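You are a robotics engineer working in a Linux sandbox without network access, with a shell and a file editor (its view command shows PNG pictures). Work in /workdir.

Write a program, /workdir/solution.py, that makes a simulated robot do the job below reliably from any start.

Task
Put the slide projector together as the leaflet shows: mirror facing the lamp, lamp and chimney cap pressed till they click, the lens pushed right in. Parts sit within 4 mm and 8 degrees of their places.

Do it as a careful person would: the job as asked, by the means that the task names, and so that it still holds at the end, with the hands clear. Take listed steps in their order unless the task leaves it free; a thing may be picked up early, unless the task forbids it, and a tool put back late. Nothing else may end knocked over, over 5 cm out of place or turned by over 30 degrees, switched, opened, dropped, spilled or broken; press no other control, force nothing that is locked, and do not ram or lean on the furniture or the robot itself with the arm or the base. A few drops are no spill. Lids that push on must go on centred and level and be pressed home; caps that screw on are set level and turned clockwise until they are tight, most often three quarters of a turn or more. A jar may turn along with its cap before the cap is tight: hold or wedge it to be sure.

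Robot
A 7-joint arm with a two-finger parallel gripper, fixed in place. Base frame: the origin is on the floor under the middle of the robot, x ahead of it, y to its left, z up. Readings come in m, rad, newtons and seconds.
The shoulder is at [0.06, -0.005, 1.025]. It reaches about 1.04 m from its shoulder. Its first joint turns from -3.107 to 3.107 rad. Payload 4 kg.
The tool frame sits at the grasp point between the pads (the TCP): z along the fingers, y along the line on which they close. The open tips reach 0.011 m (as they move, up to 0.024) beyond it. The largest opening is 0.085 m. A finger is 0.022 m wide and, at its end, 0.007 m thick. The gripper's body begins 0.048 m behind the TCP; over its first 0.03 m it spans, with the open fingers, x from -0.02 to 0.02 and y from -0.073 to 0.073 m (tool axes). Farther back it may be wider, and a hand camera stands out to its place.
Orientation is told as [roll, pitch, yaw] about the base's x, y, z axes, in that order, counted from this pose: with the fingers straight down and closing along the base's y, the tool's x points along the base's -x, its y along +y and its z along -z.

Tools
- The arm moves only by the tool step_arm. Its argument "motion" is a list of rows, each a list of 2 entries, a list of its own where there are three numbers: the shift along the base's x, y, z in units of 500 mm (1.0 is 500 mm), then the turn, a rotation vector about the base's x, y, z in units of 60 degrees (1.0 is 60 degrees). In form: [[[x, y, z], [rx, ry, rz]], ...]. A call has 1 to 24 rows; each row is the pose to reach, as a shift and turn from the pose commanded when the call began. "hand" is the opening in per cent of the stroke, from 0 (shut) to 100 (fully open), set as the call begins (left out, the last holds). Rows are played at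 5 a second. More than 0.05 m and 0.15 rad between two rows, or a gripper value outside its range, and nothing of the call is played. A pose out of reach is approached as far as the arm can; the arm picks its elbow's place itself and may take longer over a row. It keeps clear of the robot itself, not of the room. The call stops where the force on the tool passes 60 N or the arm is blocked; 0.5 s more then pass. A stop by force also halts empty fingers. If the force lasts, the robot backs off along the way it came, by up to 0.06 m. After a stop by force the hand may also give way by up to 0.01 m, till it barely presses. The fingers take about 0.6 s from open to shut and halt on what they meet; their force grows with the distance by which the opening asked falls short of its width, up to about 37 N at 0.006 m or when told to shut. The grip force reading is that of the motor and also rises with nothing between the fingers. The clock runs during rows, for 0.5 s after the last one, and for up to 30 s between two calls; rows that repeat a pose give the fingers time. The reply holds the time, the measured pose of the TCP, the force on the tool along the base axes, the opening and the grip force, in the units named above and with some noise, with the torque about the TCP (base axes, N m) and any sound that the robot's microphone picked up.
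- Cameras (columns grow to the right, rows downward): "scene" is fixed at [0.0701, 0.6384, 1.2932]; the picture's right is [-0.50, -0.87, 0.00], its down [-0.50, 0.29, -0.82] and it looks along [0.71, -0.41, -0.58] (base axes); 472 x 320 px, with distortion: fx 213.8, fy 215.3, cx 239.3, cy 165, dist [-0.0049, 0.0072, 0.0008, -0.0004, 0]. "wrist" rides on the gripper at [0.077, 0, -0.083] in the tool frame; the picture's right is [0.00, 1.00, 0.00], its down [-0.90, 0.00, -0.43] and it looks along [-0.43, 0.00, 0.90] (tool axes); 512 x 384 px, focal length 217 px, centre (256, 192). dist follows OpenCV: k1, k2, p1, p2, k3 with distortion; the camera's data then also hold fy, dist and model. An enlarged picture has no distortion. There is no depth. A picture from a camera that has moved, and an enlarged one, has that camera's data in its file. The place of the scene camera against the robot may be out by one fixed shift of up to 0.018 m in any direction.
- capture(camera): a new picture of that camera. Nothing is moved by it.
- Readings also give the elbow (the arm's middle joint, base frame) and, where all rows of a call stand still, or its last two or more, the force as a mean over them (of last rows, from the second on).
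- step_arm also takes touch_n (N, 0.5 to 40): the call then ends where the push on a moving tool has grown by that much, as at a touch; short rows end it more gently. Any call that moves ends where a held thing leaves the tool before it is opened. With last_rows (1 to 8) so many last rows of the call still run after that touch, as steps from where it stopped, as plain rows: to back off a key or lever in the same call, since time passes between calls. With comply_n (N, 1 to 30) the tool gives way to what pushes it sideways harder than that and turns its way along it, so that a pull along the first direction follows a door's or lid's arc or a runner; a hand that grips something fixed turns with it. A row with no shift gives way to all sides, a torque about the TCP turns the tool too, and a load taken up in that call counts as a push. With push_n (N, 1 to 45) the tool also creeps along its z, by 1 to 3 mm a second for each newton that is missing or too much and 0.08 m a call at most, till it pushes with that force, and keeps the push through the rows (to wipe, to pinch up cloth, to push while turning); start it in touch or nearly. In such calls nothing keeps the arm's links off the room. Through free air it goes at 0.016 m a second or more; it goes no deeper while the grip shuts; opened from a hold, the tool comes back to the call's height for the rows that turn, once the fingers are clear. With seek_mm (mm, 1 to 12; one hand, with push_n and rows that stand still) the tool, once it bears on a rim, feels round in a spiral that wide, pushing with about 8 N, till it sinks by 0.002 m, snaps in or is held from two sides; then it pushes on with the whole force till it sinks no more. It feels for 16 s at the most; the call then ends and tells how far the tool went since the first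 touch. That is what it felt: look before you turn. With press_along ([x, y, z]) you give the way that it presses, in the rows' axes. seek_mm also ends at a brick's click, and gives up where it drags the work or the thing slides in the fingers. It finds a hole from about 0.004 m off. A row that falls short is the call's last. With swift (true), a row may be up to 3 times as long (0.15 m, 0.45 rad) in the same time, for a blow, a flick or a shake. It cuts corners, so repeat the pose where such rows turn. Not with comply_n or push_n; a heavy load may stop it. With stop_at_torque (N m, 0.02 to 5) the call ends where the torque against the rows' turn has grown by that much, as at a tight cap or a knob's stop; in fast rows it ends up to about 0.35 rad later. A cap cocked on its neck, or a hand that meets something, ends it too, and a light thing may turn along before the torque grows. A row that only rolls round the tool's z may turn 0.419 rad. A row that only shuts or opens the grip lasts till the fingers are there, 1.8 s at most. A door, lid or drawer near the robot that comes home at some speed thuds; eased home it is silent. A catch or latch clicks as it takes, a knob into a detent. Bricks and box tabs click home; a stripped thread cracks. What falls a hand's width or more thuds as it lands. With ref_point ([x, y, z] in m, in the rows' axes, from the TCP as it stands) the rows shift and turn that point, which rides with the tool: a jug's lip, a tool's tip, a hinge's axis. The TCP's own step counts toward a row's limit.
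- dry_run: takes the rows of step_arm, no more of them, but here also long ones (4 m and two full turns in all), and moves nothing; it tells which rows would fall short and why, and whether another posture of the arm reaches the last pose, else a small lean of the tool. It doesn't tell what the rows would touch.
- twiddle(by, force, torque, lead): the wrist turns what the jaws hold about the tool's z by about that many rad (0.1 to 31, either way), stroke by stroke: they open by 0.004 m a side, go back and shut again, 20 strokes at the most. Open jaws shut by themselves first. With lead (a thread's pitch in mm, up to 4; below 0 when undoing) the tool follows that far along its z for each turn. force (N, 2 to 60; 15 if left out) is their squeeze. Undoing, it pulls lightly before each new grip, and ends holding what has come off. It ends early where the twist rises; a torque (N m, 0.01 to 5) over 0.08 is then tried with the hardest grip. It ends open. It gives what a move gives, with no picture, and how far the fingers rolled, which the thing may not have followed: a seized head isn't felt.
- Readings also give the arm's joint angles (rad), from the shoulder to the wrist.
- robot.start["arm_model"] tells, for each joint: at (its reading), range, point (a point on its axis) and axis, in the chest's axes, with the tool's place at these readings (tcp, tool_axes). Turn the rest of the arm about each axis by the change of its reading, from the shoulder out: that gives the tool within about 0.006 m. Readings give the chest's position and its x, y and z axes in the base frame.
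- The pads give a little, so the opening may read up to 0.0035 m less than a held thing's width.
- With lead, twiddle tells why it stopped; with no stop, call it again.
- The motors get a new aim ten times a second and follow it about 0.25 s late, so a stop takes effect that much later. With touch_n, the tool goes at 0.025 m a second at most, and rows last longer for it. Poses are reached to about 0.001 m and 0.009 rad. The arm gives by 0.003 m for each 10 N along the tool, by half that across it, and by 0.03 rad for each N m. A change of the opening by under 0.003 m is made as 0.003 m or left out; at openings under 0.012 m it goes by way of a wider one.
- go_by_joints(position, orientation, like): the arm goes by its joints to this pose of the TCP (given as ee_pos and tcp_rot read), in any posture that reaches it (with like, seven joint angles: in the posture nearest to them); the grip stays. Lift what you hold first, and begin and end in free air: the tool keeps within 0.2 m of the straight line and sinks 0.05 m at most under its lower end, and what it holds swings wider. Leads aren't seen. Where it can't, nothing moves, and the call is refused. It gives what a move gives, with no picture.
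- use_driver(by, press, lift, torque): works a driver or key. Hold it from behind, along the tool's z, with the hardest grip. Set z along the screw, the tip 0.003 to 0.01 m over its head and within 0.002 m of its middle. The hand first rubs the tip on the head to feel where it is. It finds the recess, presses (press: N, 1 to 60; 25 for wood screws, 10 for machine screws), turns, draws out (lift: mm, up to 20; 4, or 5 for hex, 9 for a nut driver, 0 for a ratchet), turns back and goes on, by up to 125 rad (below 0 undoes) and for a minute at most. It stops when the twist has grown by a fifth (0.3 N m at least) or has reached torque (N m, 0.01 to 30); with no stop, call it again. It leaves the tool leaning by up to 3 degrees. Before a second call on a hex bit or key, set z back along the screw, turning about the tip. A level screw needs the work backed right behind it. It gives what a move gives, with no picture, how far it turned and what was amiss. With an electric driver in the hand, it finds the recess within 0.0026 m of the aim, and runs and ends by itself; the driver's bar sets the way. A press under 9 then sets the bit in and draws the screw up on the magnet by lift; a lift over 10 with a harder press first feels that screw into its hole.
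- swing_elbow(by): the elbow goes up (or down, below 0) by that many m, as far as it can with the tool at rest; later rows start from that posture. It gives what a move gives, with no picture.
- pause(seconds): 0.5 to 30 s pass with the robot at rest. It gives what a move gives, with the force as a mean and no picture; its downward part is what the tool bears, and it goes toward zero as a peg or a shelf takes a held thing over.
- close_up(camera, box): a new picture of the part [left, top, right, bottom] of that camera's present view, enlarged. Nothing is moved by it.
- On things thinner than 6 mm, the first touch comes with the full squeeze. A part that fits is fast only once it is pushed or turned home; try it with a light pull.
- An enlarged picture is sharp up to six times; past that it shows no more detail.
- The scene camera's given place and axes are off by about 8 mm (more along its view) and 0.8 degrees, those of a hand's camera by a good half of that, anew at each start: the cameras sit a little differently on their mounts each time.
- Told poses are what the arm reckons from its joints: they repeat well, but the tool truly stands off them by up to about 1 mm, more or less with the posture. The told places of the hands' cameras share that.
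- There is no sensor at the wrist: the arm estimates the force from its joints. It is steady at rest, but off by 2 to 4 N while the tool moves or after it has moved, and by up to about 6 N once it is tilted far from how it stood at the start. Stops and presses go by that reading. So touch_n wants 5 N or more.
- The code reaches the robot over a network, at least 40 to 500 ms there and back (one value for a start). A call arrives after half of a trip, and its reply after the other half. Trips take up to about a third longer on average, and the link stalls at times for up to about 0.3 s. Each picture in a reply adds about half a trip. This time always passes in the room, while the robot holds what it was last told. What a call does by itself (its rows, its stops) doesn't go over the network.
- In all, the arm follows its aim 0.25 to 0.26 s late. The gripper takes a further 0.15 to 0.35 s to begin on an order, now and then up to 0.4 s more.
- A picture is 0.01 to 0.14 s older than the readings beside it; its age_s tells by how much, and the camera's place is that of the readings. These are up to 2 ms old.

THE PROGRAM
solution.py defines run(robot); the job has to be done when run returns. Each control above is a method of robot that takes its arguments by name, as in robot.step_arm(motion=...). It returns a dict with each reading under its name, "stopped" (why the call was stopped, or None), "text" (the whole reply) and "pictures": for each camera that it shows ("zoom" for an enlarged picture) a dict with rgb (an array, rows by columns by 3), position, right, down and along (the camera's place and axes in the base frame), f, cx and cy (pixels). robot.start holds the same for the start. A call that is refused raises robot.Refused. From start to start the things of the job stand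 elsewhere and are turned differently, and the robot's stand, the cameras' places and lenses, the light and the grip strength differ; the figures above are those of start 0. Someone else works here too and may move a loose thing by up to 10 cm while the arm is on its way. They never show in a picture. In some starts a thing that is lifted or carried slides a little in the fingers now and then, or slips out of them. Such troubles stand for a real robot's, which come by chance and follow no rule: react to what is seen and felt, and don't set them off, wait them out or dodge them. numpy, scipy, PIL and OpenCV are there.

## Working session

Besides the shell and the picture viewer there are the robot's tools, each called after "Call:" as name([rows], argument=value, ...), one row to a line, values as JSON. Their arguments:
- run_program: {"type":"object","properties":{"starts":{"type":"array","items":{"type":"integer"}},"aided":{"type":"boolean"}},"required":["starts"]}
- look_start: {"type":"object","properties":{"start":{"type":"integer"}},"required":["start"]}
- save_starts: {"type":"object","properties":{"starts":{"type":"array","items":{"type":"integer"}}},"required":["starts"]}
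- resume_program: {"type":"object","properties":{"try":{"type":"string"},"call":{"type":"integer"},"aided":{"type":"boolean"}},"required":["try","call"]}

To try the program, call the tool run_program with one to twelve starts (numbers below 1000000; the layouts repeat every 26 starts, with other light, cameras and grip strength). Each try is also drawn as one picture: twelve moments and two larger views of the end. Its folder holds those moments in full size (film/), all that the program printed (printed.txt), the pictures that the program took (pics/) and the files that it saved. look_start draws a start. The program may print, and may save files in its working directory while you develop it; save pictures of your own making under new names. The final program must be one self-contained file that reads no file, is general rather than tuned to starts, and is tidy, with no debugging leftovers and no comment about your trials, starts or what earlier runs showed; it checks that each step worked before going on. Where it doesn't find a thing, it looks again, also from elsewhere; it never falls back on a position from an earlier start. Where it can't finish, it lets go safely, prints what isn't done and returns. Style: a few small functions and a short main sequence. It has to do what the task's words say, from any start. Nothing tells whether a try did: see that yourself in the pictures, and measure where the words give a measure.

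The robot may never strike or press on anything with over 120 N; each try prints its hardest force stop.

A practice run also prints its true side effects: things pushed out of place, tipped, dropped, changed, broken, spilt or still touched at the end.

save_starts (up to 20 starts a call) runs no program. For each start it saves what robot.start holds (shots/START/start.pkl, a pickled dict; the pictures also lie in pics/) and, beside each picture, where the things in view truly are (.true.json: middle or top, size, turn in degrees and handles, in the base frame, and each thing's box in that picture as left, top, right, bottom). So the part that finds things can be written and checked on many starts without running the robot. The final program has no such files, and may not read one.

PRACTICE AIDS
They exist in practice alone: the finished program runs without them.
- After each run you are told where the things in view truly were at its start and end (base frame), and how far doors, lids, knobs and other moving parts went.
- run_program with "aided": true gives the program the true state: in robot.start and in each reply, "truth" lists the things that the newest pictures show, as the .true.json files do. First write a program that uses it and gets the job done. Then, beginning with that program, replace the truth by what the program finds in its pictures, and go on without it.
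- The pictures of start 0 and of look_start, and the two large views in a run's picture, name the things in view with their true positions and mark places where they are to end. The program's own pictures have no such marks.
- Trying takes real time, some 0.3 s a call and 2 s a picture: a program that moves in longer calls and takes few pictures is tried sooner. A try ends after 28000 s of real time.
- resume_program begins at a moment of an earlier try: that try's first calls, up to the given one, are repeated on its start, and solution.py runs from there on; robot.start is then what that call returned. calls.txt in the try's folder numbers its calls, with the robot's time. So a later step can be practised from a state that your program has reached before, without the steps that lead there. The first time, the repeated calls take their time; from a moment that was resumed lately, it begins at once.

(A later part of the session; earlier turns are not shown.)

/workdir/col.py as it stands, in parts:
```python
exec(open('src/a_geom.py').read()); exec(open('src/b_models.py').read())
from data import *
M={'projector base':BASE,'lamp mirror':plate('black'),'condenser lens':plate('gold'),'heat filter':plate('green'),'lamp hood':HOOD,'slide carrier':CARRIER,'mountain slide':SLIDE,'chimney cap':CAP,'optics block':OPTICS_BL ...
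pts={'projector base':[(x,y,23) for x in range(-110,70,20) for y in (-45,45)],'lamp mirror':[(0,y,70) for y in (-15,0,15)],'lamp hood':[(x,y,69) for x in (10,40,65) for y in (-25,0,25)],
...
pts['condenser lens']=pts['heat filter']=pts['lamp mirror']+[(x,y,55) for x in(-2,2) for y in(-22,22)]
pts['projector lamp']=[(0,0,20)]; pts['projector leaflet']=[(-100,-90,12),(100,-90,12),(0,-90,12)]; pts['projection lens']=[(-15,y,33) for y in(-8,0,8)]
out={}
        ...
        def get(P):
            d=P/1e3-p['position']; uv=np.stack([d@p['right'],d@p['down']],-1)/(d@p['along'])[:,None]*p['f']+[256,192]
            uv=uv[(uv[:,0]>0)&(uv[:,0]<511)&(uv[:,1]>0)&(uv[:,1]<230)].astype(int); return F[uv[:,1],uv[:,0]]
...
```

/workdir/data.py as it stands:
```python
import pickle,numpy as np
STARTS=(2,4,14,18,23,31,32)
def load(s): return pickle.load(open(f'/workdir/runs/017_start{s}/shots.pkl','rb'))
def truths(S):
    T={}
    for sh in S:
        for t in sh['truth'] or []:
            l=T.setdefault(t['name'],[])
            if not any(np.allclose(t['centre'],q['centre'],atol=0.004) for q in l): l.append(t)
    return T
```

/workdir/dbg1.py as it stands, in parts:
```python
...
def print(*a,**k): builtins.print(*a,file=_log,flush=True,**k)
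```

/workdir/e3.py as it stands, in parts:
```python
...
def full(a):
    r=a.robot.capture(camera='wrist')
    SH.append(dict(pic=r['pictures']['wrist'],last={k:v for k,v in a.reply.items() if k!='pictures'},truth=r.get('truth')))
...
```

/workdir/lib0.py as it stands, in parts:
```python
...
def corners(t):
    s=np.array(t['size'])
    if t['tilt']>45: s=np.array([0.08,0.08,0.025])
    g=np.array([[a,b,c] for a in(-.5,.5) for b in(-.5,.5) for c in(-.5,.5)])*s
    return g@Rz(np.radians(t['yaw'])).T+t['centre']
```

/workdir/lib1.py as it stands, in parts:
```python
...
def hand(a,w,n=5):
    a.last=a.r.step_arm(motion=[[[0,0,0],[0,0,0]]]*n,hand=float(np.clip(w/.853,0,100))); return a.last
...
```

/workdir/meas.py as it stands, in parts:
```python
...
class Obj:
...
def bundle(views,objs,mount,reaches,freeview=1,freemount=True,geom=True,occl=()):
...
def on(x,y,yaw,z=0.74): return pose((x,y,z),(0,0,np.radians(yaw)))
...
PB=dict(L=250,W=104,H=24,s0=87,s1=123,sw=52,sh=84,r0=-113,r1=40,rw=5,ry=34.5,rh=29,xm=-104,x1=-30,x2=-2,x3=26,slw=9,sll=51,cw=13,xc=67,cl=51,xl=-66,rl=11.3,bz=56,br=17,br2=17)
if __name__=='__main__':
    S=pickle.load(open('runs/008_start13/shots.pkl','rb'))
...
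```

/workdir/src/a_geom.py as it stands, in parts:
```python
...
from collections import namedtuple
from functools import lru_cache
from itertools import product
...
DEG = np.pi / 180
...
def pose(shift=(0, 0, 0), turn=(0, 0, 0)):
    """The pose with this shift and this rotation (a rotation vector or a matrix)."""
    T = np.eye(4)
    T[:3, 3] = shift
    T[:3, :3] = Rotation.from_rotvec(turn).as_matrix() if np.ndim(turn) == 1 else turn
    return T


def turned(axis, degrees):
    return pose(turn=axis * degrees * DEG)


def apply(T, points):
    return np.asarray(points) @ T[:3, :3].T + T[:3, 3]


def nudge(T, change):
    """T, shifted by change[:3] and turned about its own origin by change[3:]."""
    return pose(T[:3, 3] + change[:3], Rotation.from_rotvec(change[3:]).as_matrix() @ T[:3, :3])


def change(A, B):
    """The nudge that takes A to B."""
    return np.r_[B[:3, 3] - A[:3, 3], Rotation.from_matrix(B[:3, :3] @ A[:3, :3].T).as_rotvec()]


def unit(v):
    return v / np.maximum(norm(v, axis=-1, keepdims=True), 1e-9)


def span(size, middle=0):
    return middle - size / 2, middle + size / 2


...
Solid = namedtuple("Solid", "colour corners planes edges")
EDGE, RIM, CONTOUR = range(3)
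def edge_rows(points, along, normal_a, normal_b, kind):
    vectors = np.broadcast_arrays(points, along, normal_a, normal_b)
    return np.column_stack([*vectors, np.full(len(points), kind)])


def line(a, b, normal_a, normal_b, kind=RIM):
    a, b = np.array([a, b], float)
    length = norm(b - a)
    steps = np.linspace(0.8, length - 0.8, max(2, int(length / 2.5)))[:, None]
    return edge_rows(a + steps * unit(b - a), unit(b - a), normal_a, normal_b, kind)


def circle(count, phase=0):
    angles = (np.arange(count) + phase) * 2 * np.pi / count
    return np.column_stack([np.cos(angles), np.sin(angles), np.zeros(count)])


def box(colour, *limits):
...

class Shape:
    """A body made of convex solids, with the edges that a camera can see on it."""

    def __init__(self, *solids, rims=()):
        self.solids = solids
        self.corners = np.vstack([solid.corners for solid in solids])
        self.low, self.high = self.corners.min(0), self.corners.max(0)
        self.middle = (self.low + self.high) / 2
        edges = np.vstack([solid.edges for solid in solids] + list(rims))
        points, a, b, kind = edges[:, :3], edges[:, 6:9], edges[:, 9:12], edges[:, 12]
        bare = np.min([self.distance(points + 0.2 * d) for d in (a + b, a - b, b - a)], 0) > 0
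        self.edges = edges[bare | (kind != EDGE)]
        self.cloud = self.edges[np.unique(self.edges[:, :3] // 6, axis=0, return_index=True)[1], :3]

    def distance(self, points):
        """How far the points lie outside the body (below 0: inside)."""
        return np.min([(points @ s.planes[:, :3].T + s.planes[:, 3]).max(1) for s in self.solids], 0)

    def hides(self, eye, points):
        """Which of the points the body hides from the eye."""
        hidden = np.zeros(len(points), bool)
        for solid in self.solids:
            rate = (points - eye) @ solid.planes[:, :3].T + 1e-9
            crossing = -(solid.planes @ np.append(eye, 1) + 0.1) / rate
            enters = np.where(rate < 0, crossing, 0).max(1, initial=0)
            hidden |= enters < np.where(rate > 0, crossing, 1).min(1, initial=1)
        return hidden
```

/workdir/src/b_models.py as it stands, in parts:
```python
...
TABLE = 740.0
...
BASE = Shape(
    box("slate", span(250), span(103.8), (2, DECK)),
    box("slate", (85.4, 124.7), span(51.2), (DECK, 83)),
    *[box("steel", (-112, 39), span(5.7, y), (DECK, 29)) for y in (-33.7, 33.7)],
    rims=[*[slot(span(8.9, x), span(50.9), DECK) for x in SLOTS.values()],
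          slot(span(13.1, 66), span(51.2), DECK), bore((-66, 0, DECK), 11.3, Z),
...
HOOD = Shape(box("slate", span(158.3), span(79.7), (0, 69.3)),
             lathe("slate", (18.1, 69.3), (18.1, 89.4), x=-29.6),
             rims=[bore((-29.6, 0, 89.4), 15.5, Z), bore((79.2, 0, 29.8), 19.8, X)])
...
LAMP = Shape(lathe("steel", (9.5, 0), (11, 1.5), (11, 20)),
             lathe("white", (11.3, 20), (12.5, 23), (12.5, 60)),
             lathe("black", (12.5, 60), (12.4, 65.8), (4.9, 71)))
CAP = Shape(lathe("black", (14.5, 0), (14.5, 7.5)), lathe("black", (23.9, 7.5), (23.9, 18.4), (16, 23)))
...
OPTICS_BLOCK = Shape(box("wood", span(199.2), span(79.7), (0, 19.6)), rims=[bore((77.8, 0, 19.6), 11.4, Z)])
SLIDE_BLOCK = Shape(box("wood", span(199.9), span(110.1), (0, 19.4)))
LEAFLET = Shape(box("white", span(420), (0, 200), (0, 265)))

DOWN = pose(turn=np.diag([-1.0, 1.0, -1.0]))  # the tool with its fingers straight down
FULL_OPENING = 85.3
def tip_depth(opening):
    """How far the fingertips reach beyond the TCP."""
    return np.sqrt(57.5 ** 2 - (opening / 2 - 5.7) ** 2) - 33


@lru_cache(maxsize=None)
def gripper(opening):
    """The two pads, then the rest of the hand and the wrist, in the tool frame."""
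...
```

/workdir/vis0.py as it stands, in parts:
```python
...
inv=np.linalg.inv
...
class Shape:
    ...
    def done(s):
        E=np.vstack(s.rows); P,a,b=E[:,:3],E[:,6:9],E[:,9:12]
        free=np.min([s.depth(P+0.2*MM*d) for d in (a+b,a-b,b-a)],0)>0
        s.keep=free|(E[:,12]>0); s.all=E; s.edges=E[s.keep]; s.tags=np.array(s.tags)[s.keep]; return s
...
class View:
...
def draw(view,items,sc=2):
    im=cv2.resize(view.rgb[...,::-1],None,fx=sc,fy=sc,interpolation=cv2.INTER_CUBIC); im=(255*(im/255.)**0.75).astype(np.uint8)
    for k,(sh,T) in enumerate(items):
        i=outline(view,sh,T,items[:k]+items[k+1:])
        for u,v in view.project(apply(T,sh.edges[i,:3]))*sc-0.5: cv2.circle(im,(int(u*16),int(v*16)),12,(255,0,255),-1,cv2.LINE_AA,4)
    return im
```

View /workdir/m1.png

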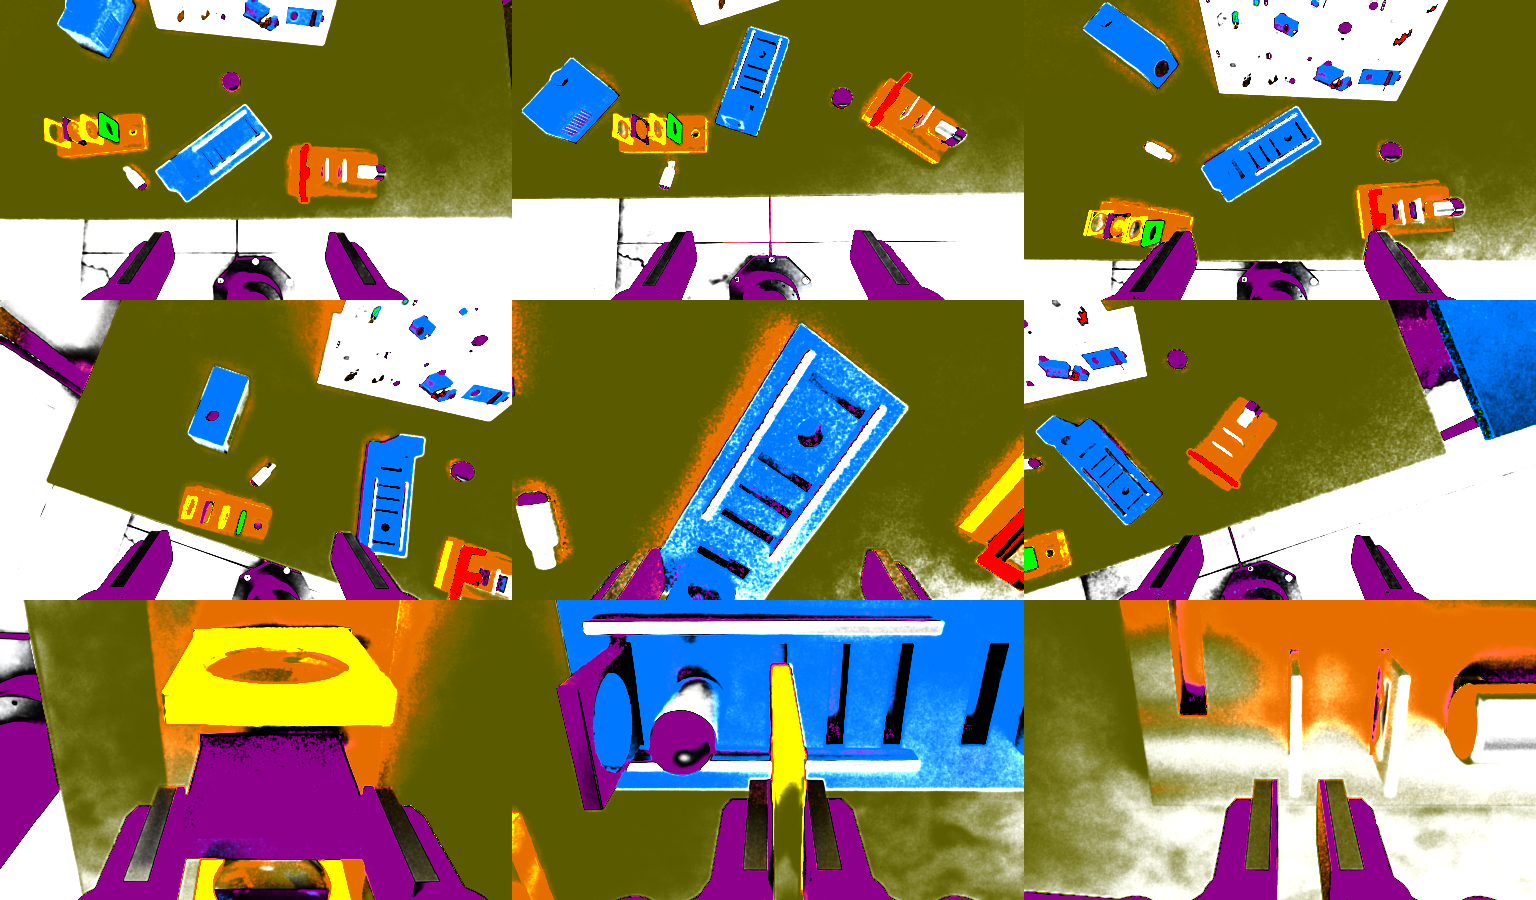

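```bash
cd /workdir && cat > meas8.py <<'E'
from meas import *
from scipy.spatial.transform import Rotation as Rot
S=pickle.load(open('runs/010_start13/shots.pkl','rb'))
m=pickle.load(open('mount13.pkl','rb'))
R0=np.diag([-1.,1,-1])
def tool(l): return pose(l['ee_pos'],Rot.from_euler('xyz',l['tcp_rot']).as_matrix()@R0)
A=[inv(tool(s['last']))@View(s['pic']).told for s in pickle.load(open('runs/008_start13/shots.pkl','rb'))]
N=pose(np.mean([a[:3,3] for a in A],0),Rot.from_matrix([a[:3,:3] for a in A]).mean().as_matrix()); print(N.round(5))
for s in (2,4,18,31):
    A=[inv(tool(q['last']))@View(q['pic']).told for q in pickle.load(open(f'runs/017_start{s}/shots.pkl','rb'))]
    print(np.mean(A,0)[:3].round(4).ravel())
def pads(p):
    s=Shape()
    for k in(-1,1): s.box((-p['x1'],p['x']),sorted((k*p['y0'],k*p['y1'])),(p['z0'],p['z1']))
    return s.done()
W=[];OO=[]
for i in range(4):
    w=S[i]['last']['grip_width']*1e3; tip=np.sqrt(57.5**2-(w/2-5.7)**2)-33
    v=View(S[i]['pic']); v.see=['p']
    O=[Obj('p',pads,dict(x=11,x1=11,y0=w/2,y1=w/2+7,z0=tip-37.5,z1=tip),v.told@inv(N),sig=(.001,.3,.001,.001,.001,.001),fixed=['x'])]
    print(w,tip); bundle([v],O,m,[1.5,1.5,1,1,1,.7,.7,.5,.5],freeview=0,freemount=False)
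    W.append(draw(v,[(O[0].sh,O[0].T)])[200:600])
cv2.imwrite('m1.png',np.vstack(W[:3:2]))
E
python meas8.py | grep -v mount
```

```text
[[-1.9000e-03 -9.0270e-01 -4.3027e-01  7.6850e-02]
 [ 1.0000e+00 -1.7200e-03 -7.9000e-04 -1.0000e-05]
 [-3.0000e-05 -4.3027e-01  9.0270e-01 -8.2670e-02]
 [ 0.0000e+00  0.0000e+00  0.0000e+00  1.0000e+00]]
[ 1.400e-03 -9.032e-01 -4.293e-01  7.650e-02  1.000e+00  1.500e-03
  1.000e-04 -1.000e-04  6.000e-04 -4.293e-01  9.032e-01 -8.290e-02]
[ 0.000e+00 -9.027e-01 -4.303e-01  7.980e-02  1.000e+00  5.000e-04
 -1.000e-03  5.000e-04  1.100e-03 -4.303e-01  9.027e-01 -8.130e-02]
[-1.100e-03 -9.025e-01 -4.306e-01  7.670e-02  1.000e+00 -8.000e-04
 -1.000e-03  8.000e-04  6.000e-04 -4.306e-01  9.025e-01 -8.290e-02]
[-1.300e-03 -9.024e-01 -4.308e-01  7.720e-02  1.000e+00 -1.500e-03
  1.000e-04  6.000e-04 -7.000e-04 -4.308e-01  9.024e-01 -8.260e-02]
85.3 11.056185717785425
p [ 660.39 -249.52  849.33] [-179.92   -0.15  -55.42] med 0.04 {'x': 11.0, 'x1': 10.07, 'y0': 42.27, 'y1': 49.28, 'z0': -26.28, 'z1': 10.71}
55.1 20.186722967297015
p [ 660.38 -249.55  849.24] [-179.92   -0.14  -55.42] med 0.03 {'x': 11.0, 'x1': 10.8, 'y0': 27.64, 'y1': 34.26, 'z0': -16.77, 'z1': 20.45}
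34.1 23.368674811458888
p [ 660.49 -249.55  849.23] [-179.92   -0.15  -55.41] med 0.03 {'x': 11.0, 'x1': 10.76, 'y0': 17.15, 'y1': 23.79, 'z0': -13.61, 'z1': 23.51}
13.299999999999999 24.492151638288853
p [ 660.49 -249.58  849.23] [-179.92   -0.14  -55.42] med 0.07 {'x': 11.0, 'x1': 10.63, 'y0': 6.58, 'y1': 13.26, 'z0': -12.56, 'z1': 24.49}
```

View /workdir/m1.png

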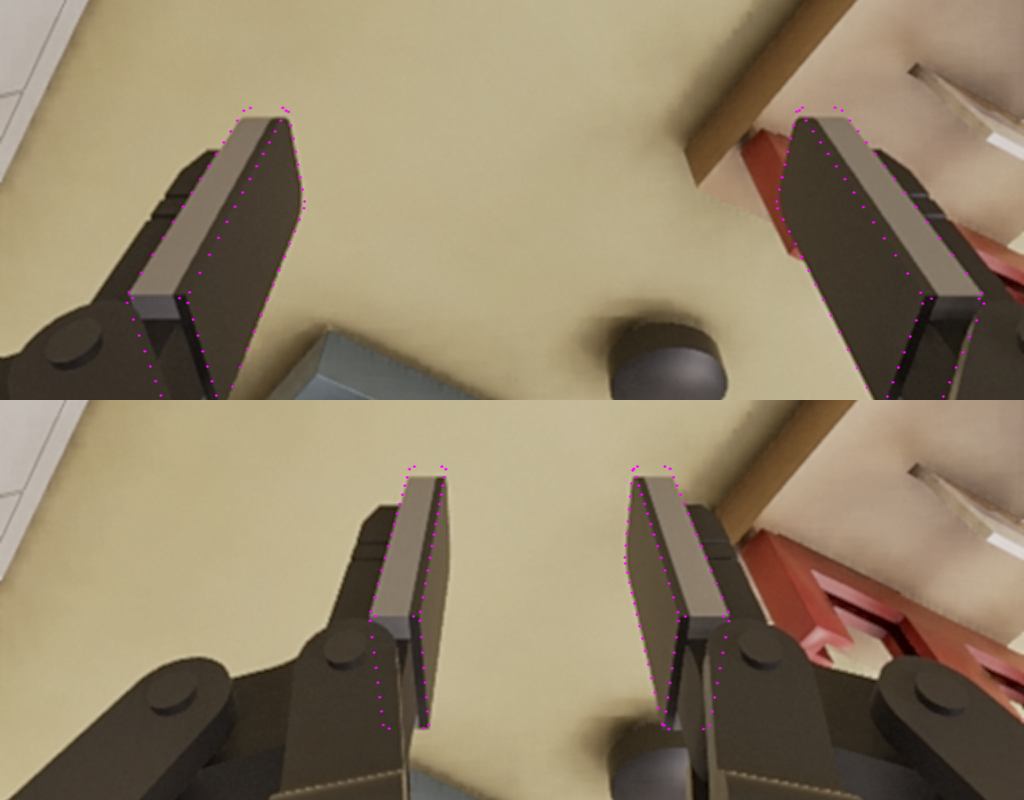

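```bash
cd /workdir && python - <<'E'
s=open('meas8.py').read()
s=s[:s.index('for s in (2,4')]+'''
def pads(p):
    s=Shape().box((500,501),(500,501),(500,501)); U=(1,0,0)
    for k in(-1,1):
        a,b=k*(p['h']+p['y0']),k*(p['h']+p['y1']); t=p['t']; z0,z1=t+p['z0'],t+p['z1']
        s.line((11,a,z0),(11,a,z1),U,U,1); s.line((11,b,z0),(11,b,z1),U,U,1); s.line((11,a,z0),(11,b,z0),U,U,1); s.line((11,a,z1),(11,b,z1),U,U,1)
        c=k*p['h']; s.line((p['xf'],c,t-36),(p['xf'],c,t-3),U,U,1); s.line((-8,c,t+p['zt']),(8,c,t+p['zt']),U,U,1)
    return s.done()
W=[]
for i in range(4):
    w=S[i]['last']['grip_width']*1e3; tip=np.sqrt(57.5**2-(w/2-5.7)**2)-33
    v=View(S[i]['pic']); v.see=['p']
    O=[Obj('p',pads,dict(h=w/2,t=tip,y0=1.3,y1=6.7,z0=-37.3,z1=-2.6,xf=-10.7,zt=0),v.told@inv(N),sig=(.001,.3,.001,.001,.001,.001),fixed=['h','t'])]
    bundle([v],O,m,[1.5,1.5,1,1,1,.7,.7,.5,.5],freeview=0,freemount=False)
    W.append(draw(v,[(O[0].sh,O[0].T)])[280:580])
cv2.imwrite('m1.png',np.vstack(W[:2]))
'''
open('meas8.py','w').write(s)
E
python meas8.py | grep "^p" | cut -c40-; cat > meas9.py <<'E'
from meas import *
from data import *
from scipy.spatial.transform import Rotation as Rot
def leaf(p):
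    s=Shape().box((500,501),(500,501),(500,501)); U=(0,-1,0.5); w=p['W']/2
    A=(p['y0'],p['z0']); Bq=(p['y1'],p['z1'])
    s.line((-w,*A),(w,*A),U,U,1); s.line((-w,*Bq),(w,*Bq),U,U,1)
    for k in(-w,w): s.line((k,*A),(k,*Bq),U,U,1)
    return s.done()
W=[]
for s in (31,32):
    S=load(s); t=truths(S)['projector leaflet'][0]; print(t)
    T=on(*t['centre'][:2],t['yaw'])
    V=[View(S[i]['pic']) for i in range(3)]; d=pickle.load(open(f'shots/{s}/start.pkl','rb'))['pictures']['scene']; V.append(View(d))
    for v in V: v.see=['l']
    O=[Obj('l',leaf,dict(W=420,y0=-96,z0=2,y1=30,z1=265),T)]
    bundle(V,O,np.eye(4),[20,20,20,15,10,10,7,5,5],freeview=5,freemount=False)
    W.append(np.hstack([draw(V[1],[(O[0].sh,O[0].T)],1)[:320],draw(V[3],[(O[0].sh,O[0].T)],1)[:320,:472]]))
W=[cv2.resize(w,(984,320)) for w in W]
cv2.imwrite('m2.png',np.vstack(W))
E
python meas9.py | grep -v mount
```

```text
-0.15  -55.42] med 0.03 {'h': 42.65, 't': 11.06, 'y0': 1.42, 'y1': 6.59, 'z0': -36.93, 'z1': -3.02, 'xf': -10.88, 'zt': 0.43}
-0.14  -55.42] med 0.02 {'h': 27.55, 't': 20.19, 'y0': 1.55, 'y1': 6.74, 'z0': -36.94, 'z1': -2.67, 'xf': -10.49, 'zt': -0.06}
-0.15  -55.41] med 0.02 {'h': 17.05, 't': 23.37, 'y0': 1.58, 'y1': 6.74, 'z0': -36.94, 'z1': -3.16, 'xf': -10.14, 'zt': -0.47}
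-0.14  -55.42] med 0.04 {'h': 6.65, 't': 24.49, 'y0': 1.48, 'y1': 6.63, 'z0': -36.99, 'z1': -3.19, 'xf': -10.18, 'zt': -0.37}
{'name': 'projector leaflet', 'centre': [0.925, 0.017, 0.873], 'size': [0.42, 0.193, 0.265], 'yaw': -84.0, 'tilt': 0, 'foot_top_z': [0.74, 1.005]}
l [926.6   16.31 740.  ] [ -0.     0.   -84.75] med 0.6 {'W': 421.51, 'y0': -99.99, 'z0': 1.52, 'y1': 34.67, 'z1': 268.74}
{'name': 'projector leaflet', 'centre': [0.85, -0.069, 0.873], 'size': [0.42, 0.193, 0.265], 'yaw': -92.0, 'tilt': 0, 'foot_top_z': [0.74, 1.005]}
l [855.84 -70.69 740.  ] [ -0.     0.   -92.31] med 0.49 {'W': 422.03, 'y0': -101.09, 'z0': 7.21, 'y1': 37.71, 'z1': 266.63}
```

View /workdir/m2.png

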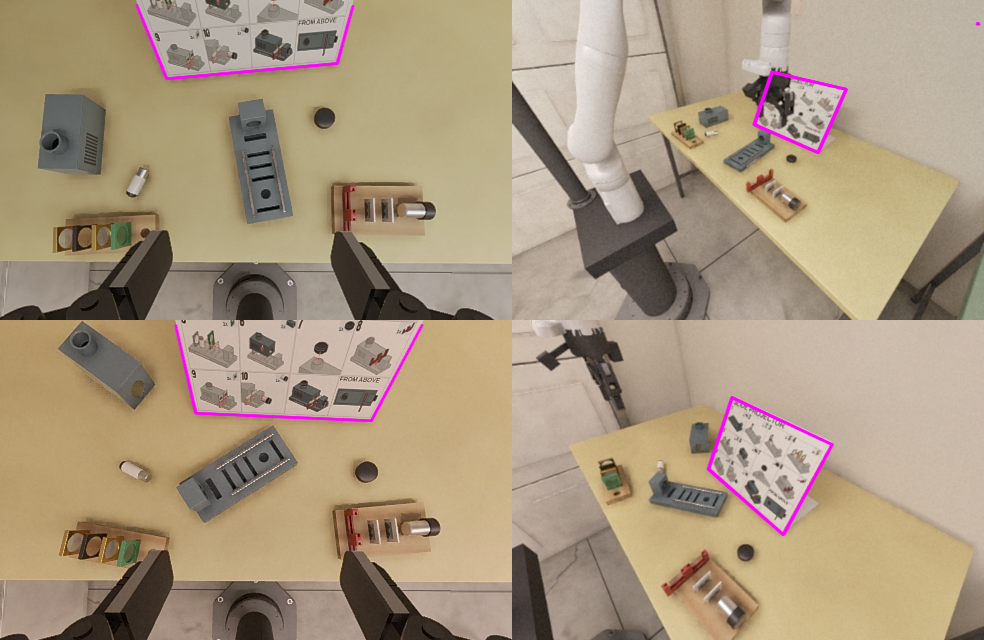

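```bash
cd /workdir && python - <<'E'
s=open('src/a_geom.py').read()
s=s.replace('''class Shape:
    """A body''','''def placed(T, solid):
    edges = solid.edges.copy()
    edges[:, :12] = (edges[:, :12].reshape(-1, 3) @ T[:3, :3].T).reshape(-1, 12)
    edges[:, :3] += T[:3, 3]
    return Solid(solid.colour, apply(T, solid.corners), solid.planes @ inv(T), edges)


class Shape:
    """A body''')
open('src/a_geom.py','w').write(s)
s=open('src/b_models.py').read()
s=s.replace('LEAFLET = Shape(box("white", span(420), (0, 200), (0, 265)))','''LEAFLET = Shape(placed(turned(Y, 26.5), box("white", (0, 3), span(421), (0, 297))),
                placed(pose(193 * X) @ turned(Y, -30), box(None, (-3, 0), span(400), (0, 200))))''')
s=s.replace('''@lru_cache(maxsize=None)
def gripper''','''def pad_marks():
    """The pale sides of the two open pads, by which the camera finds its place on the hand."""
    tip, half = tip_depth(FULL_OPENING), FULL_OPENING / 2
    sides = [box(None, (10.9, 11), (k * (half + 1.45), k * (half + 6.6)), (tip - 36.9, tip - 3)) for k in (-1, 1)]
    return Shape(*sides, rims=[line((-10.8, y, tip - 36), (-10.8, y, tip - 3), X, X) for y in (-half, half)])


@lru_cache(maxsize=None)
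def gripper''')
open('src/b_models.py','w').write(s)
E
cat > src/c_vision.py <<'E'


# ---------------------------------------------------------------- seeing

# The ranges of log(red / green), log(blue / green) and log(green), relative to the table top.
COLOURS = {
    "table": ((-0.05, 0.08), (-0.25, 0.12), (-0.5, 0.5)),
    "slate": ((-0.24, -0.08), (0.12, 0.45), (-1.4, -0.25)),
    "black": ((-0.05, 0.2), (-0.05, 0.45), (-4, -1.05)),
    "white": ((-0.08, 0.08), (0.16, 0.4), (-0.45, 1)),
    "steel": ((-0.08, 0.08), (0.12, 0.4), (-0.8, 1)),
    "gold": ((0.05, 0.6), (-1.5, -0.25), (-1.4, 0.5)),
    "green": ((-1.5, -0.24), (-0.5, 0.1), (-1.5, 0.3)),
    "red": ((0.45, 3), (-0.4, 0.5), (-2.5, 0)),
    "wood": ((0.11, 0.35), (-0.3, 0.15), (-1, 0.2)),
}
RANDOM = np.random.default_rng(0)


def spread(shift, degrees, frame=np.eye(4)):
    """How far a pose may be out, along and about the axes of a frame: columns of nudges."""
    sizes = np.r_[np.broadcast_to(shift, 3), np.broadcast_to(degrees, 3) * DEG]
    return np.kron(np.eye(2), frame[:3, :3]) * sizes


def picture_pose(picture):
    axes = np.column_stack([picture[key] for key in ("right", "down", "along")])
    return pose(np.array(picture["position"]) * 1000, Rotation.from_matrix(axes).as_matrix())


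class Camera:
    """The wrist camera: its told and its true place on the tool, and how it shows the table."""

    def __init__(self, picture, tool):
        self.told = self.mount = inv(tool) @ picture_pose(picture)
        self.focus, self.centre = picture["f"], np.array([picture["cx"], picture["cy"]])
        self.balance(picture["rgb"])

    def balance(self, rgb):
        rgb = rgb.reshape(-1, 3) + 8.0
        self.table_rgb = np.median(rgb[(rgb[:, 2] < 0.78 * rgb[:, 1]) & (rgb[:, 1] > 60)], 0)


class View:
    """One picture of the wrist camera."""

    def __init__(self, camera, picture, opening):
        self.camera, self.tool = camera, picture_pose(picture) @ inv(camera.told)
        self.focus, self.centre = picture["f"], np.array([picture["cx"], picture["cy"]])
        self.image = cv2.GaussianBlur(np.float32((picture["rgb"] + 8.0) / camera.table_rgb), (0, 0), 0.7)
        self.size = np.array(self.image.shape[1::-1])
        self.clear = np.pad(np.ones(self.size[::-1] - 8, np.uint8), 4)
        for solid in gripper(round(opening)).solids[:10] if opening is not None else ():
            outline = cv2.convexHull(np.int32(self.project(apply(self.tool, solid.corners)).clip(-5000, 5000)))
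            cv2.fillConvexPoly(self.clear, outline, 0)
        self.clear = cv2.erode(self.clear, np.ones((5, 5), np.uint8))

    @property
    def pose(self):
        return self.tool @ self.camera.mount

    @cached_property
    def colours(self):
        """For each pixel, how well it fits each of COLOURS."""
        red, green, blue = np.log(self.image).transpose(2, 0, 1)
        seen = np.dstack([red - green, blue - green, green])
        outside = [(seen - seen.clip(*np.transpose(r))) / (0.03, 0.05, 0.15) for r in COLOURS.values()]
        return np.exp(-np.sum(np.square(outside), -1))

    def project(self, points):
        local = apply(inv(self.pose), points)
        return self.centre + self.focus * local[..., :2] / np.maximum(local[..., 2:], 5)

    def pixels(self, points):
        """The rows and columns at which the points lie."""
        spots = self.project(points).clip(0, self.size - 1).astype(int)
        return spots[..., 1], spots[..., 0]


@lru_cache(maxsize=None)
def probes(shape):
    """Points on the shape's skin and points just outside its edges: (point, two normals, colour)."""
    skin, halo = [], []
    for solid in (solid for solid in shape.solids if solid.colour):
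        colour, middle = list(COLOURS).index(solid.colour), solid.corners.mean(0)
        count = int(8 + norm(np.ptp(solid.corners, axis=0)) ** 0.85)
        rays = RANDOM.dirichlet(np.full(len(solid.corners), 2 / len(solid.corners)), count) @ solid.corners - middle
        rate = rays @ solid.planes[:, :3].T / -(solid.planes @ np.append(middle, 1))
        normals = solid.planes[rate.argmax(1), :3]
        skin.append(edge_rows(middle + rays / rate.max(1)[:, None], normals, normals, normals, colour))
        edges = solid.edges[RANDOM.choice(len(solid.edges), count * (1 + 3 * (len(solid.corners) > 8)))]
        outside = edges[:, :3] + 5 * unit(edges[:, 6:9] + edges[:, 9:12])
        halo.append(np.column_stack([outside, edges[:, 3:12], np.full(len(edges), colour)]))
    skin, halo = np.vstack(skin), np.vstack(halo)
    return skin[shape.distance(skin[:, :3] + skin[:, 6:9]) > 0], halo[shape.distance(halo[:, :3]) > 2]


def resemblance(views, shape, poses):
    """For each pose, how well the pictures show the shape's colours there and not round it."""
    skin, halo = probes(shape)
    rows, is_skin = np.vstack([skin, halo]), np.arange(len(skin) + len(halo)) < len(skin)
    points = rows[:, :3] @ poses[:, :3, :3].transpose(0, 2, 1) + poses[:, None, :3, 3]
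    seen, alike = np.zeros((2, len(poses), len(rows)))
    for view in views:
        eye = np.einsum("nij,ni->nj", poses[:, :3, :3], view.pose[:3, 3] - poses[:, :3, 3])
        a, b = (unit(eye - shape.middle) @ rows[:, k:k + 3].T for k in (6, 9))
        pixels = view.pixels(points)
        weight = np.where(is_skin, a.clip(0), a * b < 0) * view.clear[pixels]
        seen += weight
        alike += weight * view.colours[(rows[:, 12].astype(int), *pixels)]
    inner, outer = (alike[:, k].sum(1) / (seen[:, k].sum(1) + 0.04 * k.sum()) for k in (is_skin, ~is_skin))
    return inner * (1 - 0.8 * outer)


def visible_edges(view, shape, T, others):
    """The shape's edge points in sight, in the base frame, and the edges' directions there."""
    edges, eye = shape.edges, view.pose[:3, 3]
    sight = unit(apply(inv(T), eye) - edges[:, :3])
    a, b = np.sum(sight * edges[:, 6:9], 1), np.sum(sight * edges[:, 9:12], 1)
    edges = edges[np.where(edges[:, 12] == CONTOUR, a * b < 0, np.maximum(a, b) > 0.15)]
    edges = edges[view.clear[view.pixels(apply(T, edges[:, :3]))] > 0]
    for body, B in [(shape, T), *others]:
        edges = edges[~body.hides(apply(inv(B), eye), apply(inv(B) @ T, edges[:, :3]))]
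    return apply(T, edges[:, :3]), edges[:, 3:6] @ T[:3, :3].T


def nearest_edges(view, spots, across, reach):
    """How many pixels across from each spot the picture has an edge, and how plain it is."""
    steps = np.arange(-np.ceil(reach) - 1.5, np.ceil(reach) + 2, 0.5)
    columns, rows = (spots[:, None] + steps[:, None] * across[:, None] - 0.5).transpose(2, 0, 1)
    values = np.sqrt([map_coordinates(view.image[..., k], [rows, columns], order=1, mode="nearest") for k in range(3)])
    slope = norm(values[..., 2:] - values[..., :-2], axis=0)
    before, here, after, steps = slope[:, :-2], slope[:, 1:-1], slope[:, 2:], steps[2:-2]
    merit = ((here >= after) & (here > before)) * np.sqrt(here) * np.exp(-(steps / reach) ** 2)
    best = np.arange(len(spots)), merit.argmax(1)
    between = 0.25 * (before - after)[best] / np.minimum((before - 2 * here + after)[best], -1e-9)
    return steps[best[1]] + between.clip(-0.25, 0.25), (merit[best] > 0) * ((here[best] - 0.012) / 0.04).clip(0, 1)


def evidence(view, shape, T, reach, others=()):
    """Compares the shape's edges at T with the picture's, up to reach mm away.

    Gives the normal equations (6 x 7) for a nudge of T, and each edge point's agreement.
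    """
    points, along = visible_edges(view, shape, T, others)
    if len(points) < 4:
        return np.zeros((6, 7)), np.zeros(0)
    spots, local = view.project(points), apply(inv(view.pose), points)
    across = unit(view.project(points + 0.1 * along) - spots)[:, ::-1] * (1, -1)
    scale = view.focus / max(local[:, 2].mean(), 50)
    reach = max(reach, 1.5 / scale)
    miss, plainness = nearest_edges(view, spots, across, reach * scale)
    slope = np.column_stack([across, -np.sum(across * local[:, :2], 1) / local[:, 2]])
    slope = slope * view.focus / scale / local[:, 2:] @ view.pose[:3, :3].T
    rows = np.column_stack([slope, np.cross(points - T[:3, 3], slope), miss / scale])
    agreement = plainness / (1 + (miss / scale / (0.5 * reach)) ** 2) ** 2
    return rows[:, :6].T * agreement @ rows / reach ** 2, agreement


def fit(views, shape, T, freedom, others=(), reaches=(4, 3, 2, 2, 1.4, 1, 0.8, 0.8)):
    """Moves the shape from T onto the pictures' edges; gives its pose and the edges' agreement."""
    start, stiffness = T, inv(freedom @ freedom.T)
    for reach in reaches:
        equations, agreement = zip(*[evidence(view, shape, T, reach, others) for view in views])
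        total = sum(equations) + np.column_stack([stiffness, stiffness @ change(T, start)])
        T = nudge(T, np.linalg.solve(total[:, :6], total[:, 6]))
    agreement = np.concatenate(agreement)
    return T, agreement.sum() / (len(agreement) + 5)


def scatter(T, freedom, count):
    """T and so many poses round it."""
    nudges = np.vstack([np.zeros(6), RANDOM.normal(size=(count, 6)) @ freedom.T])
    poses = np.repeat(T[None], count + 1, 0)
    poses[:, :3, 3] += nudges[:, :3]
    poses[:, :3, :3] = Rotation.from_rotvec(nudges[:, 3:]).as_matrix() @ T[:3, :3]
    return poses


def search(views, shape, guesses, freedom, others=(), tries=8):
    """The best pose near any of the guesses, first by colour, then by edges: (merit, pose)."""
    scores = np.concatenate([resemblance(views, shape, part) for part in np.array_split(guesses, len(guesses) // 2000 + 1)])
    found = [(0, None)]
    while len(found) <= tries and scores.max() > 0.1:
        T = guesses[scores.argmax()]
        scores[norm((guesses - T) @ np.diag([50, 50, 50, 1]), axis=(1, 2)) < 35] = 0
        for size in (1, 0.7, 0.4):
            poses = scatter(T, freedom * size, 60)
            T = poses[resemblance(views, shape, poses).argmax()]
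        T, agreement = fit(views, shape, T, freedom, others)
        found.append((agreement * resemblance(views, shape, T[None])[0] ** 0.5, T))
    return max(found, key=lambda pair: pair[0])


def find_pads(view):
    """Sets the camera's place on the tool from a picture of the open pads."""
    pads, freedom = pad_marks(), spread(6, 0.2)
    starts = [view.tool @ pose(shift) for shift in product((-8, -4, 0, 4, 8), (-8, -4, 0, 4, 8), (-5, 5))]
    T, agreement = max((fit([view], pads, T, freedom) for T in starts), key=lambda pair: pair[1])
    if agreement > 0.5:
        view.camera.mount = inv(T) @ view.pose
    return agreement


def calibrate(pad_view, views, T):
    """Refines the camera's place on the tool together with the base's pose T, which it gives."""
    camera, pads = pad_view.camera, pad_marks()
    freedom = np.r_[5, 5, 5, np.array([0.02, 0.02, 3]) * DEG, 5, 5, 5, np.full(3, 0.5 * DEG)]
    for reach in (3, 2, 2, 1.5, 1.5, 1, 1, 0.8, 0.8):
        total = np.column_stack([np.diag(freedom ** -2), np.zeros(12)])
        for view, shape, at in [(pad_view, pads, pad_view.tool), *[(view, BASE, T) for view in views]]:
            equations, _ = evidence(view, shape, at, reach)
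            R, lever = view.tool[:3, :3], at[:3, 3] - view.pose[:3, 3]
            by_camera = -np.block([[R, np.cross(R.T, lever).T], [0 * R, R]])
            effect = np.hstack([np.eye(6) * (shape is BASE), by_camera])
            total += effect.T @ np.column_stack([equations[:, :6] @ effect, equations[:, 6]])
        step = np.linalg.solve(total[:, :12], total[:, 12])
        T, camera.mount = nudge(T, step[:6]), nudge(camera.mount, step[6:])
    return T
E
sed -i 's/from functools import lru_cache/from functools import cached_property, lru_cache/' src/a_geom.py
cat > vt.py <<'E'
import os,time,sys
os.environ['OMP_NUM_THREADS']=os.environ['OPENBLAS_NUM_THREADS']='1'
for f in ('a_geom','b_models','c_vision'): exec(open(f'src/{f}.py').read())
from data import *
np.set_printoptions(precision=2,suppress=True,linewidth=160)
def toolpose(l): return pose(np.array(l['ee_pos'])*1e3,Rotation.from_euler('xyz',l['tcp_rot']).as_matrix())@DOWN
def draw(view,items,sc=1):
    im=(255*np.clip(view.image[...,::-1]*[.5,.7,.78],0,1)**0.8).astype(np.uint8); im=cv2.resize(im,None,fx=sc,fy=sc,interpolation=cv2.INTER_CUBIC)
    for k,(sh,T) in enumerate(items):
        P,_=visible_edges(view,sh,T,items[:k]+items[k+1:])
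        for u,v in view.project(P)*sc-0.5: cv2.circle(im,(int(u*16),int(v*16)),8,(255,0,255),-1,cv2.LINE_AA,4)
    return im
def anywhere(views,shape,rests,step=10,turns=24):
    xy=np.array(list(product(np.arange(300,1150,step),np.arange(-750,750,step),[TABLE])),float); out=[]
    cols=[list(COLOURS).index(s.colour) for s in shape.solids if s.colour]
    for rest in rests:
        c=apply(rest,shape.corners); low=c[:,2].min(); mid=apply(rest,shape.middle)
        P=xy+(mid[2]-low)*Z
        like=sum(cv2.blur(v.colours[cols].max(0),(3,3))[v.pixels(P)]*v.clear[v.pixels(P)] for v in views)/(sum(v.clear[v.pixels(P)] for v in views)+0.01)
        P=P[like>0.45]
        for a in np.arange(turns)*360/turns:
            T=np.repeat((turned(Z,a)@pose(-mid)@rest)[None],len(P),0); T[:,:3,3]+=P; out.append(T)
    return np.concatenate(out)
def yaw(T): return np.degrees(np.arctan2(T[1,0],T[0,0]))
if __name__=='__main__':
  for s in STARTS:
    S=load(s); TT=truths(S); cam=Camera(S[1]['pic'],toolpose(S[1]['last']))
    t0=time.time(); pv=View(cam,S[3]['pic'],None); q=find_pads(pv); print(s,'pads',round(q,2),change(cam.told,cam.mount)*[1,1,1,57,57,57],round(time.time()-t0,1))
    V=[View(cam,S[i]['pic'],85) for i in range(3)]; items=[]
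    for n,sh,rests,kw in (('projector base',BASE,[np.eye(4)],{}),('lamp hood',HOOD,[np.eye(4)],{}),('optics block',OPTICS_BLOCK,[np.eye(4)],{}),('slide block',SLIDE_BLOCK,[np.eye(4)],{}),('chimney cap',CAP,[np.eye(4)],dict(turns=1)),('projector lamp',LAMP,[turned(Y,90)],{})):
        t0=time.time(); G=anywhere(V,sh,rests,**kw); m,T=search(V,sh,G,spread((4,4,.5),(.1,.1,5)),items)
        t=TT[n][0]; items.append((sh,T))
        print(f'   {n:16s}',len(G),round(m,2),round(resemblance(V,sh,T[None])[0],2),apply(T,sh.middle)[:2]-np.array(t['centre'][:2])*1e3,round((yaw(T)-t['yaw']+180)%360-180,1),round(time.time()-t0,1))
    W=[View(cam,S[i]['pic'],85) for i in (4,5,6)]; T=calibrate(pv,V+W,items[0][1]); t=TT['projector base'][0]
    print('   cal',change(cam.told,cam.mount)*[1,1,1,57,57,57],T[:3,3]-[*np.array(t['centre'][:2])*1e3,740],[round(fit([w],BASE,T,spread(.01,.01))[1],2) for w in W])
E
python vt.py
```

```text
2 pads 0.84 [ 4.4   1.68 -2.58  0.06  0.   -0.04] 0.3
   projector base   106584 0.51 0.7 [ 1.77 -0.35] -0.2 9.9
   lamp hood        12336 0.29 0.7 [3.47 1.3 ] 179.9 0.9
   optics block     8400 0.38 0.62 [2.58 0.15] 0.1 0.5
   slide block      8424 0.46 0.62 [-0.27 -0.11] -0.1 0.5
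   chimney cap      209 0.33 0.73 [ 0.86 -1.79] -83.4 0.2
   projector lamp   105864 0.17 0.75 [ 357.62 -428.5 ] 113.9 7.3
   cal [ 4.73  0.76 -3.61  0.01 -0.12 -0.23] [-0.48 -0.99  0.46] [np.float64(0.65), np.float64(0.42), np.float64(0.6)]
4 pads 0.82 [-6.72  2.36 -8.43 -0.   -0.02 -0.04] 0.3
   projector base   72672 0.44 0.64 [3.11 1.51] -0.5 6.5
   lamp hood        11352 0.33 0.59 [3.85 2.16] 0.7 0.8
   optics block     8496 0.24 0.59 [6.37 3.48] -178.2 0.5
   slide block      8472 0.32 0.61 [2.51 1.89] -0.3 0.5
   chimney cap      102 0.16 0.66 [12.39  0.55] -164.1 0.2
   projector lamp   70536 0.24 0.64 [ 622.97 -334.62] -129.5 4.9
   cal [-6.08  1.66 -8.37  0.01 -0.36 -0.47] [ 0.02  1.02 -0.01] [np.float64(0.7), np.float64(0.68), np.float64(0.64)]
14 pads 0.7 [ 0.51  3.44 -4.2   0.   -0.01  0.01] 0.3
   projector base   86688 0.29 0.64 [-55.22  40.94] -179.6 8.5
   lamp hood        14208 0.45 0.67 [5.49 3.22] -0.1 1.2
   optics block     7536 0.39 0.46 [ 6.05 -1.29] 0.5 0.6
   slide block      7536 0.37 0.57 [6.84 2.36] 0.2 0.6
   chimney cap      145 0.18 0.58 [6.28 7.75] -94.7 0.2
   projector lamp   85056 0.25 0.65 [ 702.31 -242.74] -15.7 6.1
   cal [ 1.81  2.67 -9.1  -0.22 -0.15 -0.08] [-57.87  39.81   0.78] [np.float64(0.21), np.float64(0.36), np.float64(0.39)]
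18 pads 0.83 [ 0.83  2.96 -1.39 -0.    0.04  0.01] 0.3
   projector base   101544 0.27 0.6 [ 1.18 -6.4 ] -0.3 8.9
   lamp hood        14544 0.21 0.7 [-3.72 -3.74] -2.3 1.0
   optics block     8400 0.52 0.75 [-4.71 -1.04] 0.0 0.5
   slide block      8400 0.36 0.69 [ 99.48 546.57] -171.1 0.5
   chimney cap      157 0.18 0.69 [-0.04  0.75] -172.2 0.2
   projector lamp   101640 0.2 0.7 [408.33 -45.98] -62.8 7.0
   cal [-1.27  2.98  5.    0.07  0.14 -0.12] [ 2.36 -6.17 -7.19] [np.float64(0.21), np.float64(0.41), np.float64(0.4)]
23 pads 0.73 [-0.4  -3.61 -0.74  0.01  0.01  0.01] 0.3
   projector base   109584 0.34 0.62 [ 4.39 -0.61] 0.6 10.1
   lamp hood        11712 0.39 0.7 [-3.17  0.91] 0.4 0.9
   optics block     8616 0.26 0.58 [-6.19 -0.4 ] 2.4 0.5
   slide block      8616 0.39 0.65 [ 4.79 -2.64] 0.8 0.6
   chimney cap      118 0.25 0.63 [ 7.71 -2.54] -15.1 0.2
   projector lamp   104472 0.22 0.7 [ 494.57 -363.62] 87.8 8.1
   cal [-0.84 -2.75 -2.99  0.09  0.13  0.29] [ 2.82 -0.65  1.98] [np.float64(0.44), np.float64(0.45), np.float64(0.48)]
31 pads 0.85 [-3.12  1.95  3.12  0.01  0.02 -0.02] 0.4
   projector base   84432 0.45 0.67 [-2.85 -1.52] 0.1 8.0
   lamp hood        13416 0.42 0.66 [-0.61 -3.31] -0.6 1.0
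   optics block     8472 0.32 0.56 [  76.13 -598.31] -3.0 0.5
   slide block      8496 0.3 0.52 [-2.53 -0.64] -0.9 0.5
   chimney cap      152 0.21 0.68 [1.16 1.32] 90.2 0.2
   projector lamp   77544 0.27 0.74 [ 568.55 -126.2 ] -144.5 5.4
   cal [-3.42  2.02  2.36  0.13  0.47 -0.32] [ 0.02 -1.29  0.11] [np.float64(0.61), np.float64(0.66), np.float64(0.68)]
32 pads 0.85 [-6.2  -0.85  7.95  0.    0.01 -0.  ] 0.3
   projector base   94392 0.51 0.62 [-0.92 -1.57] -0.4 8.7
   lamp hood        12912 0.46 0.66 [-1.12 -2.08] -0.1 0.9
   optics block     8064 0.35 0.58 [  63.72 -580.46] 15.7 0.5
   slide block      8064 0.2 0.46 [ 3.02 -3.91] -4.8 0.5
   chimney cap      138 0.18 0.6 [7.85 0.06] -137.2 0.2
   projector lamp   88632 0.22 0.66 [ 483.77 -141.16] 29.9 6.5
   cal [-6.48 -0.03  7.82  0.08  0.18 -0.03] [ 0.08 -1.61 -0.56] [np.float64(0.73), np.float64(0.6), np.float64(0.72)]
```

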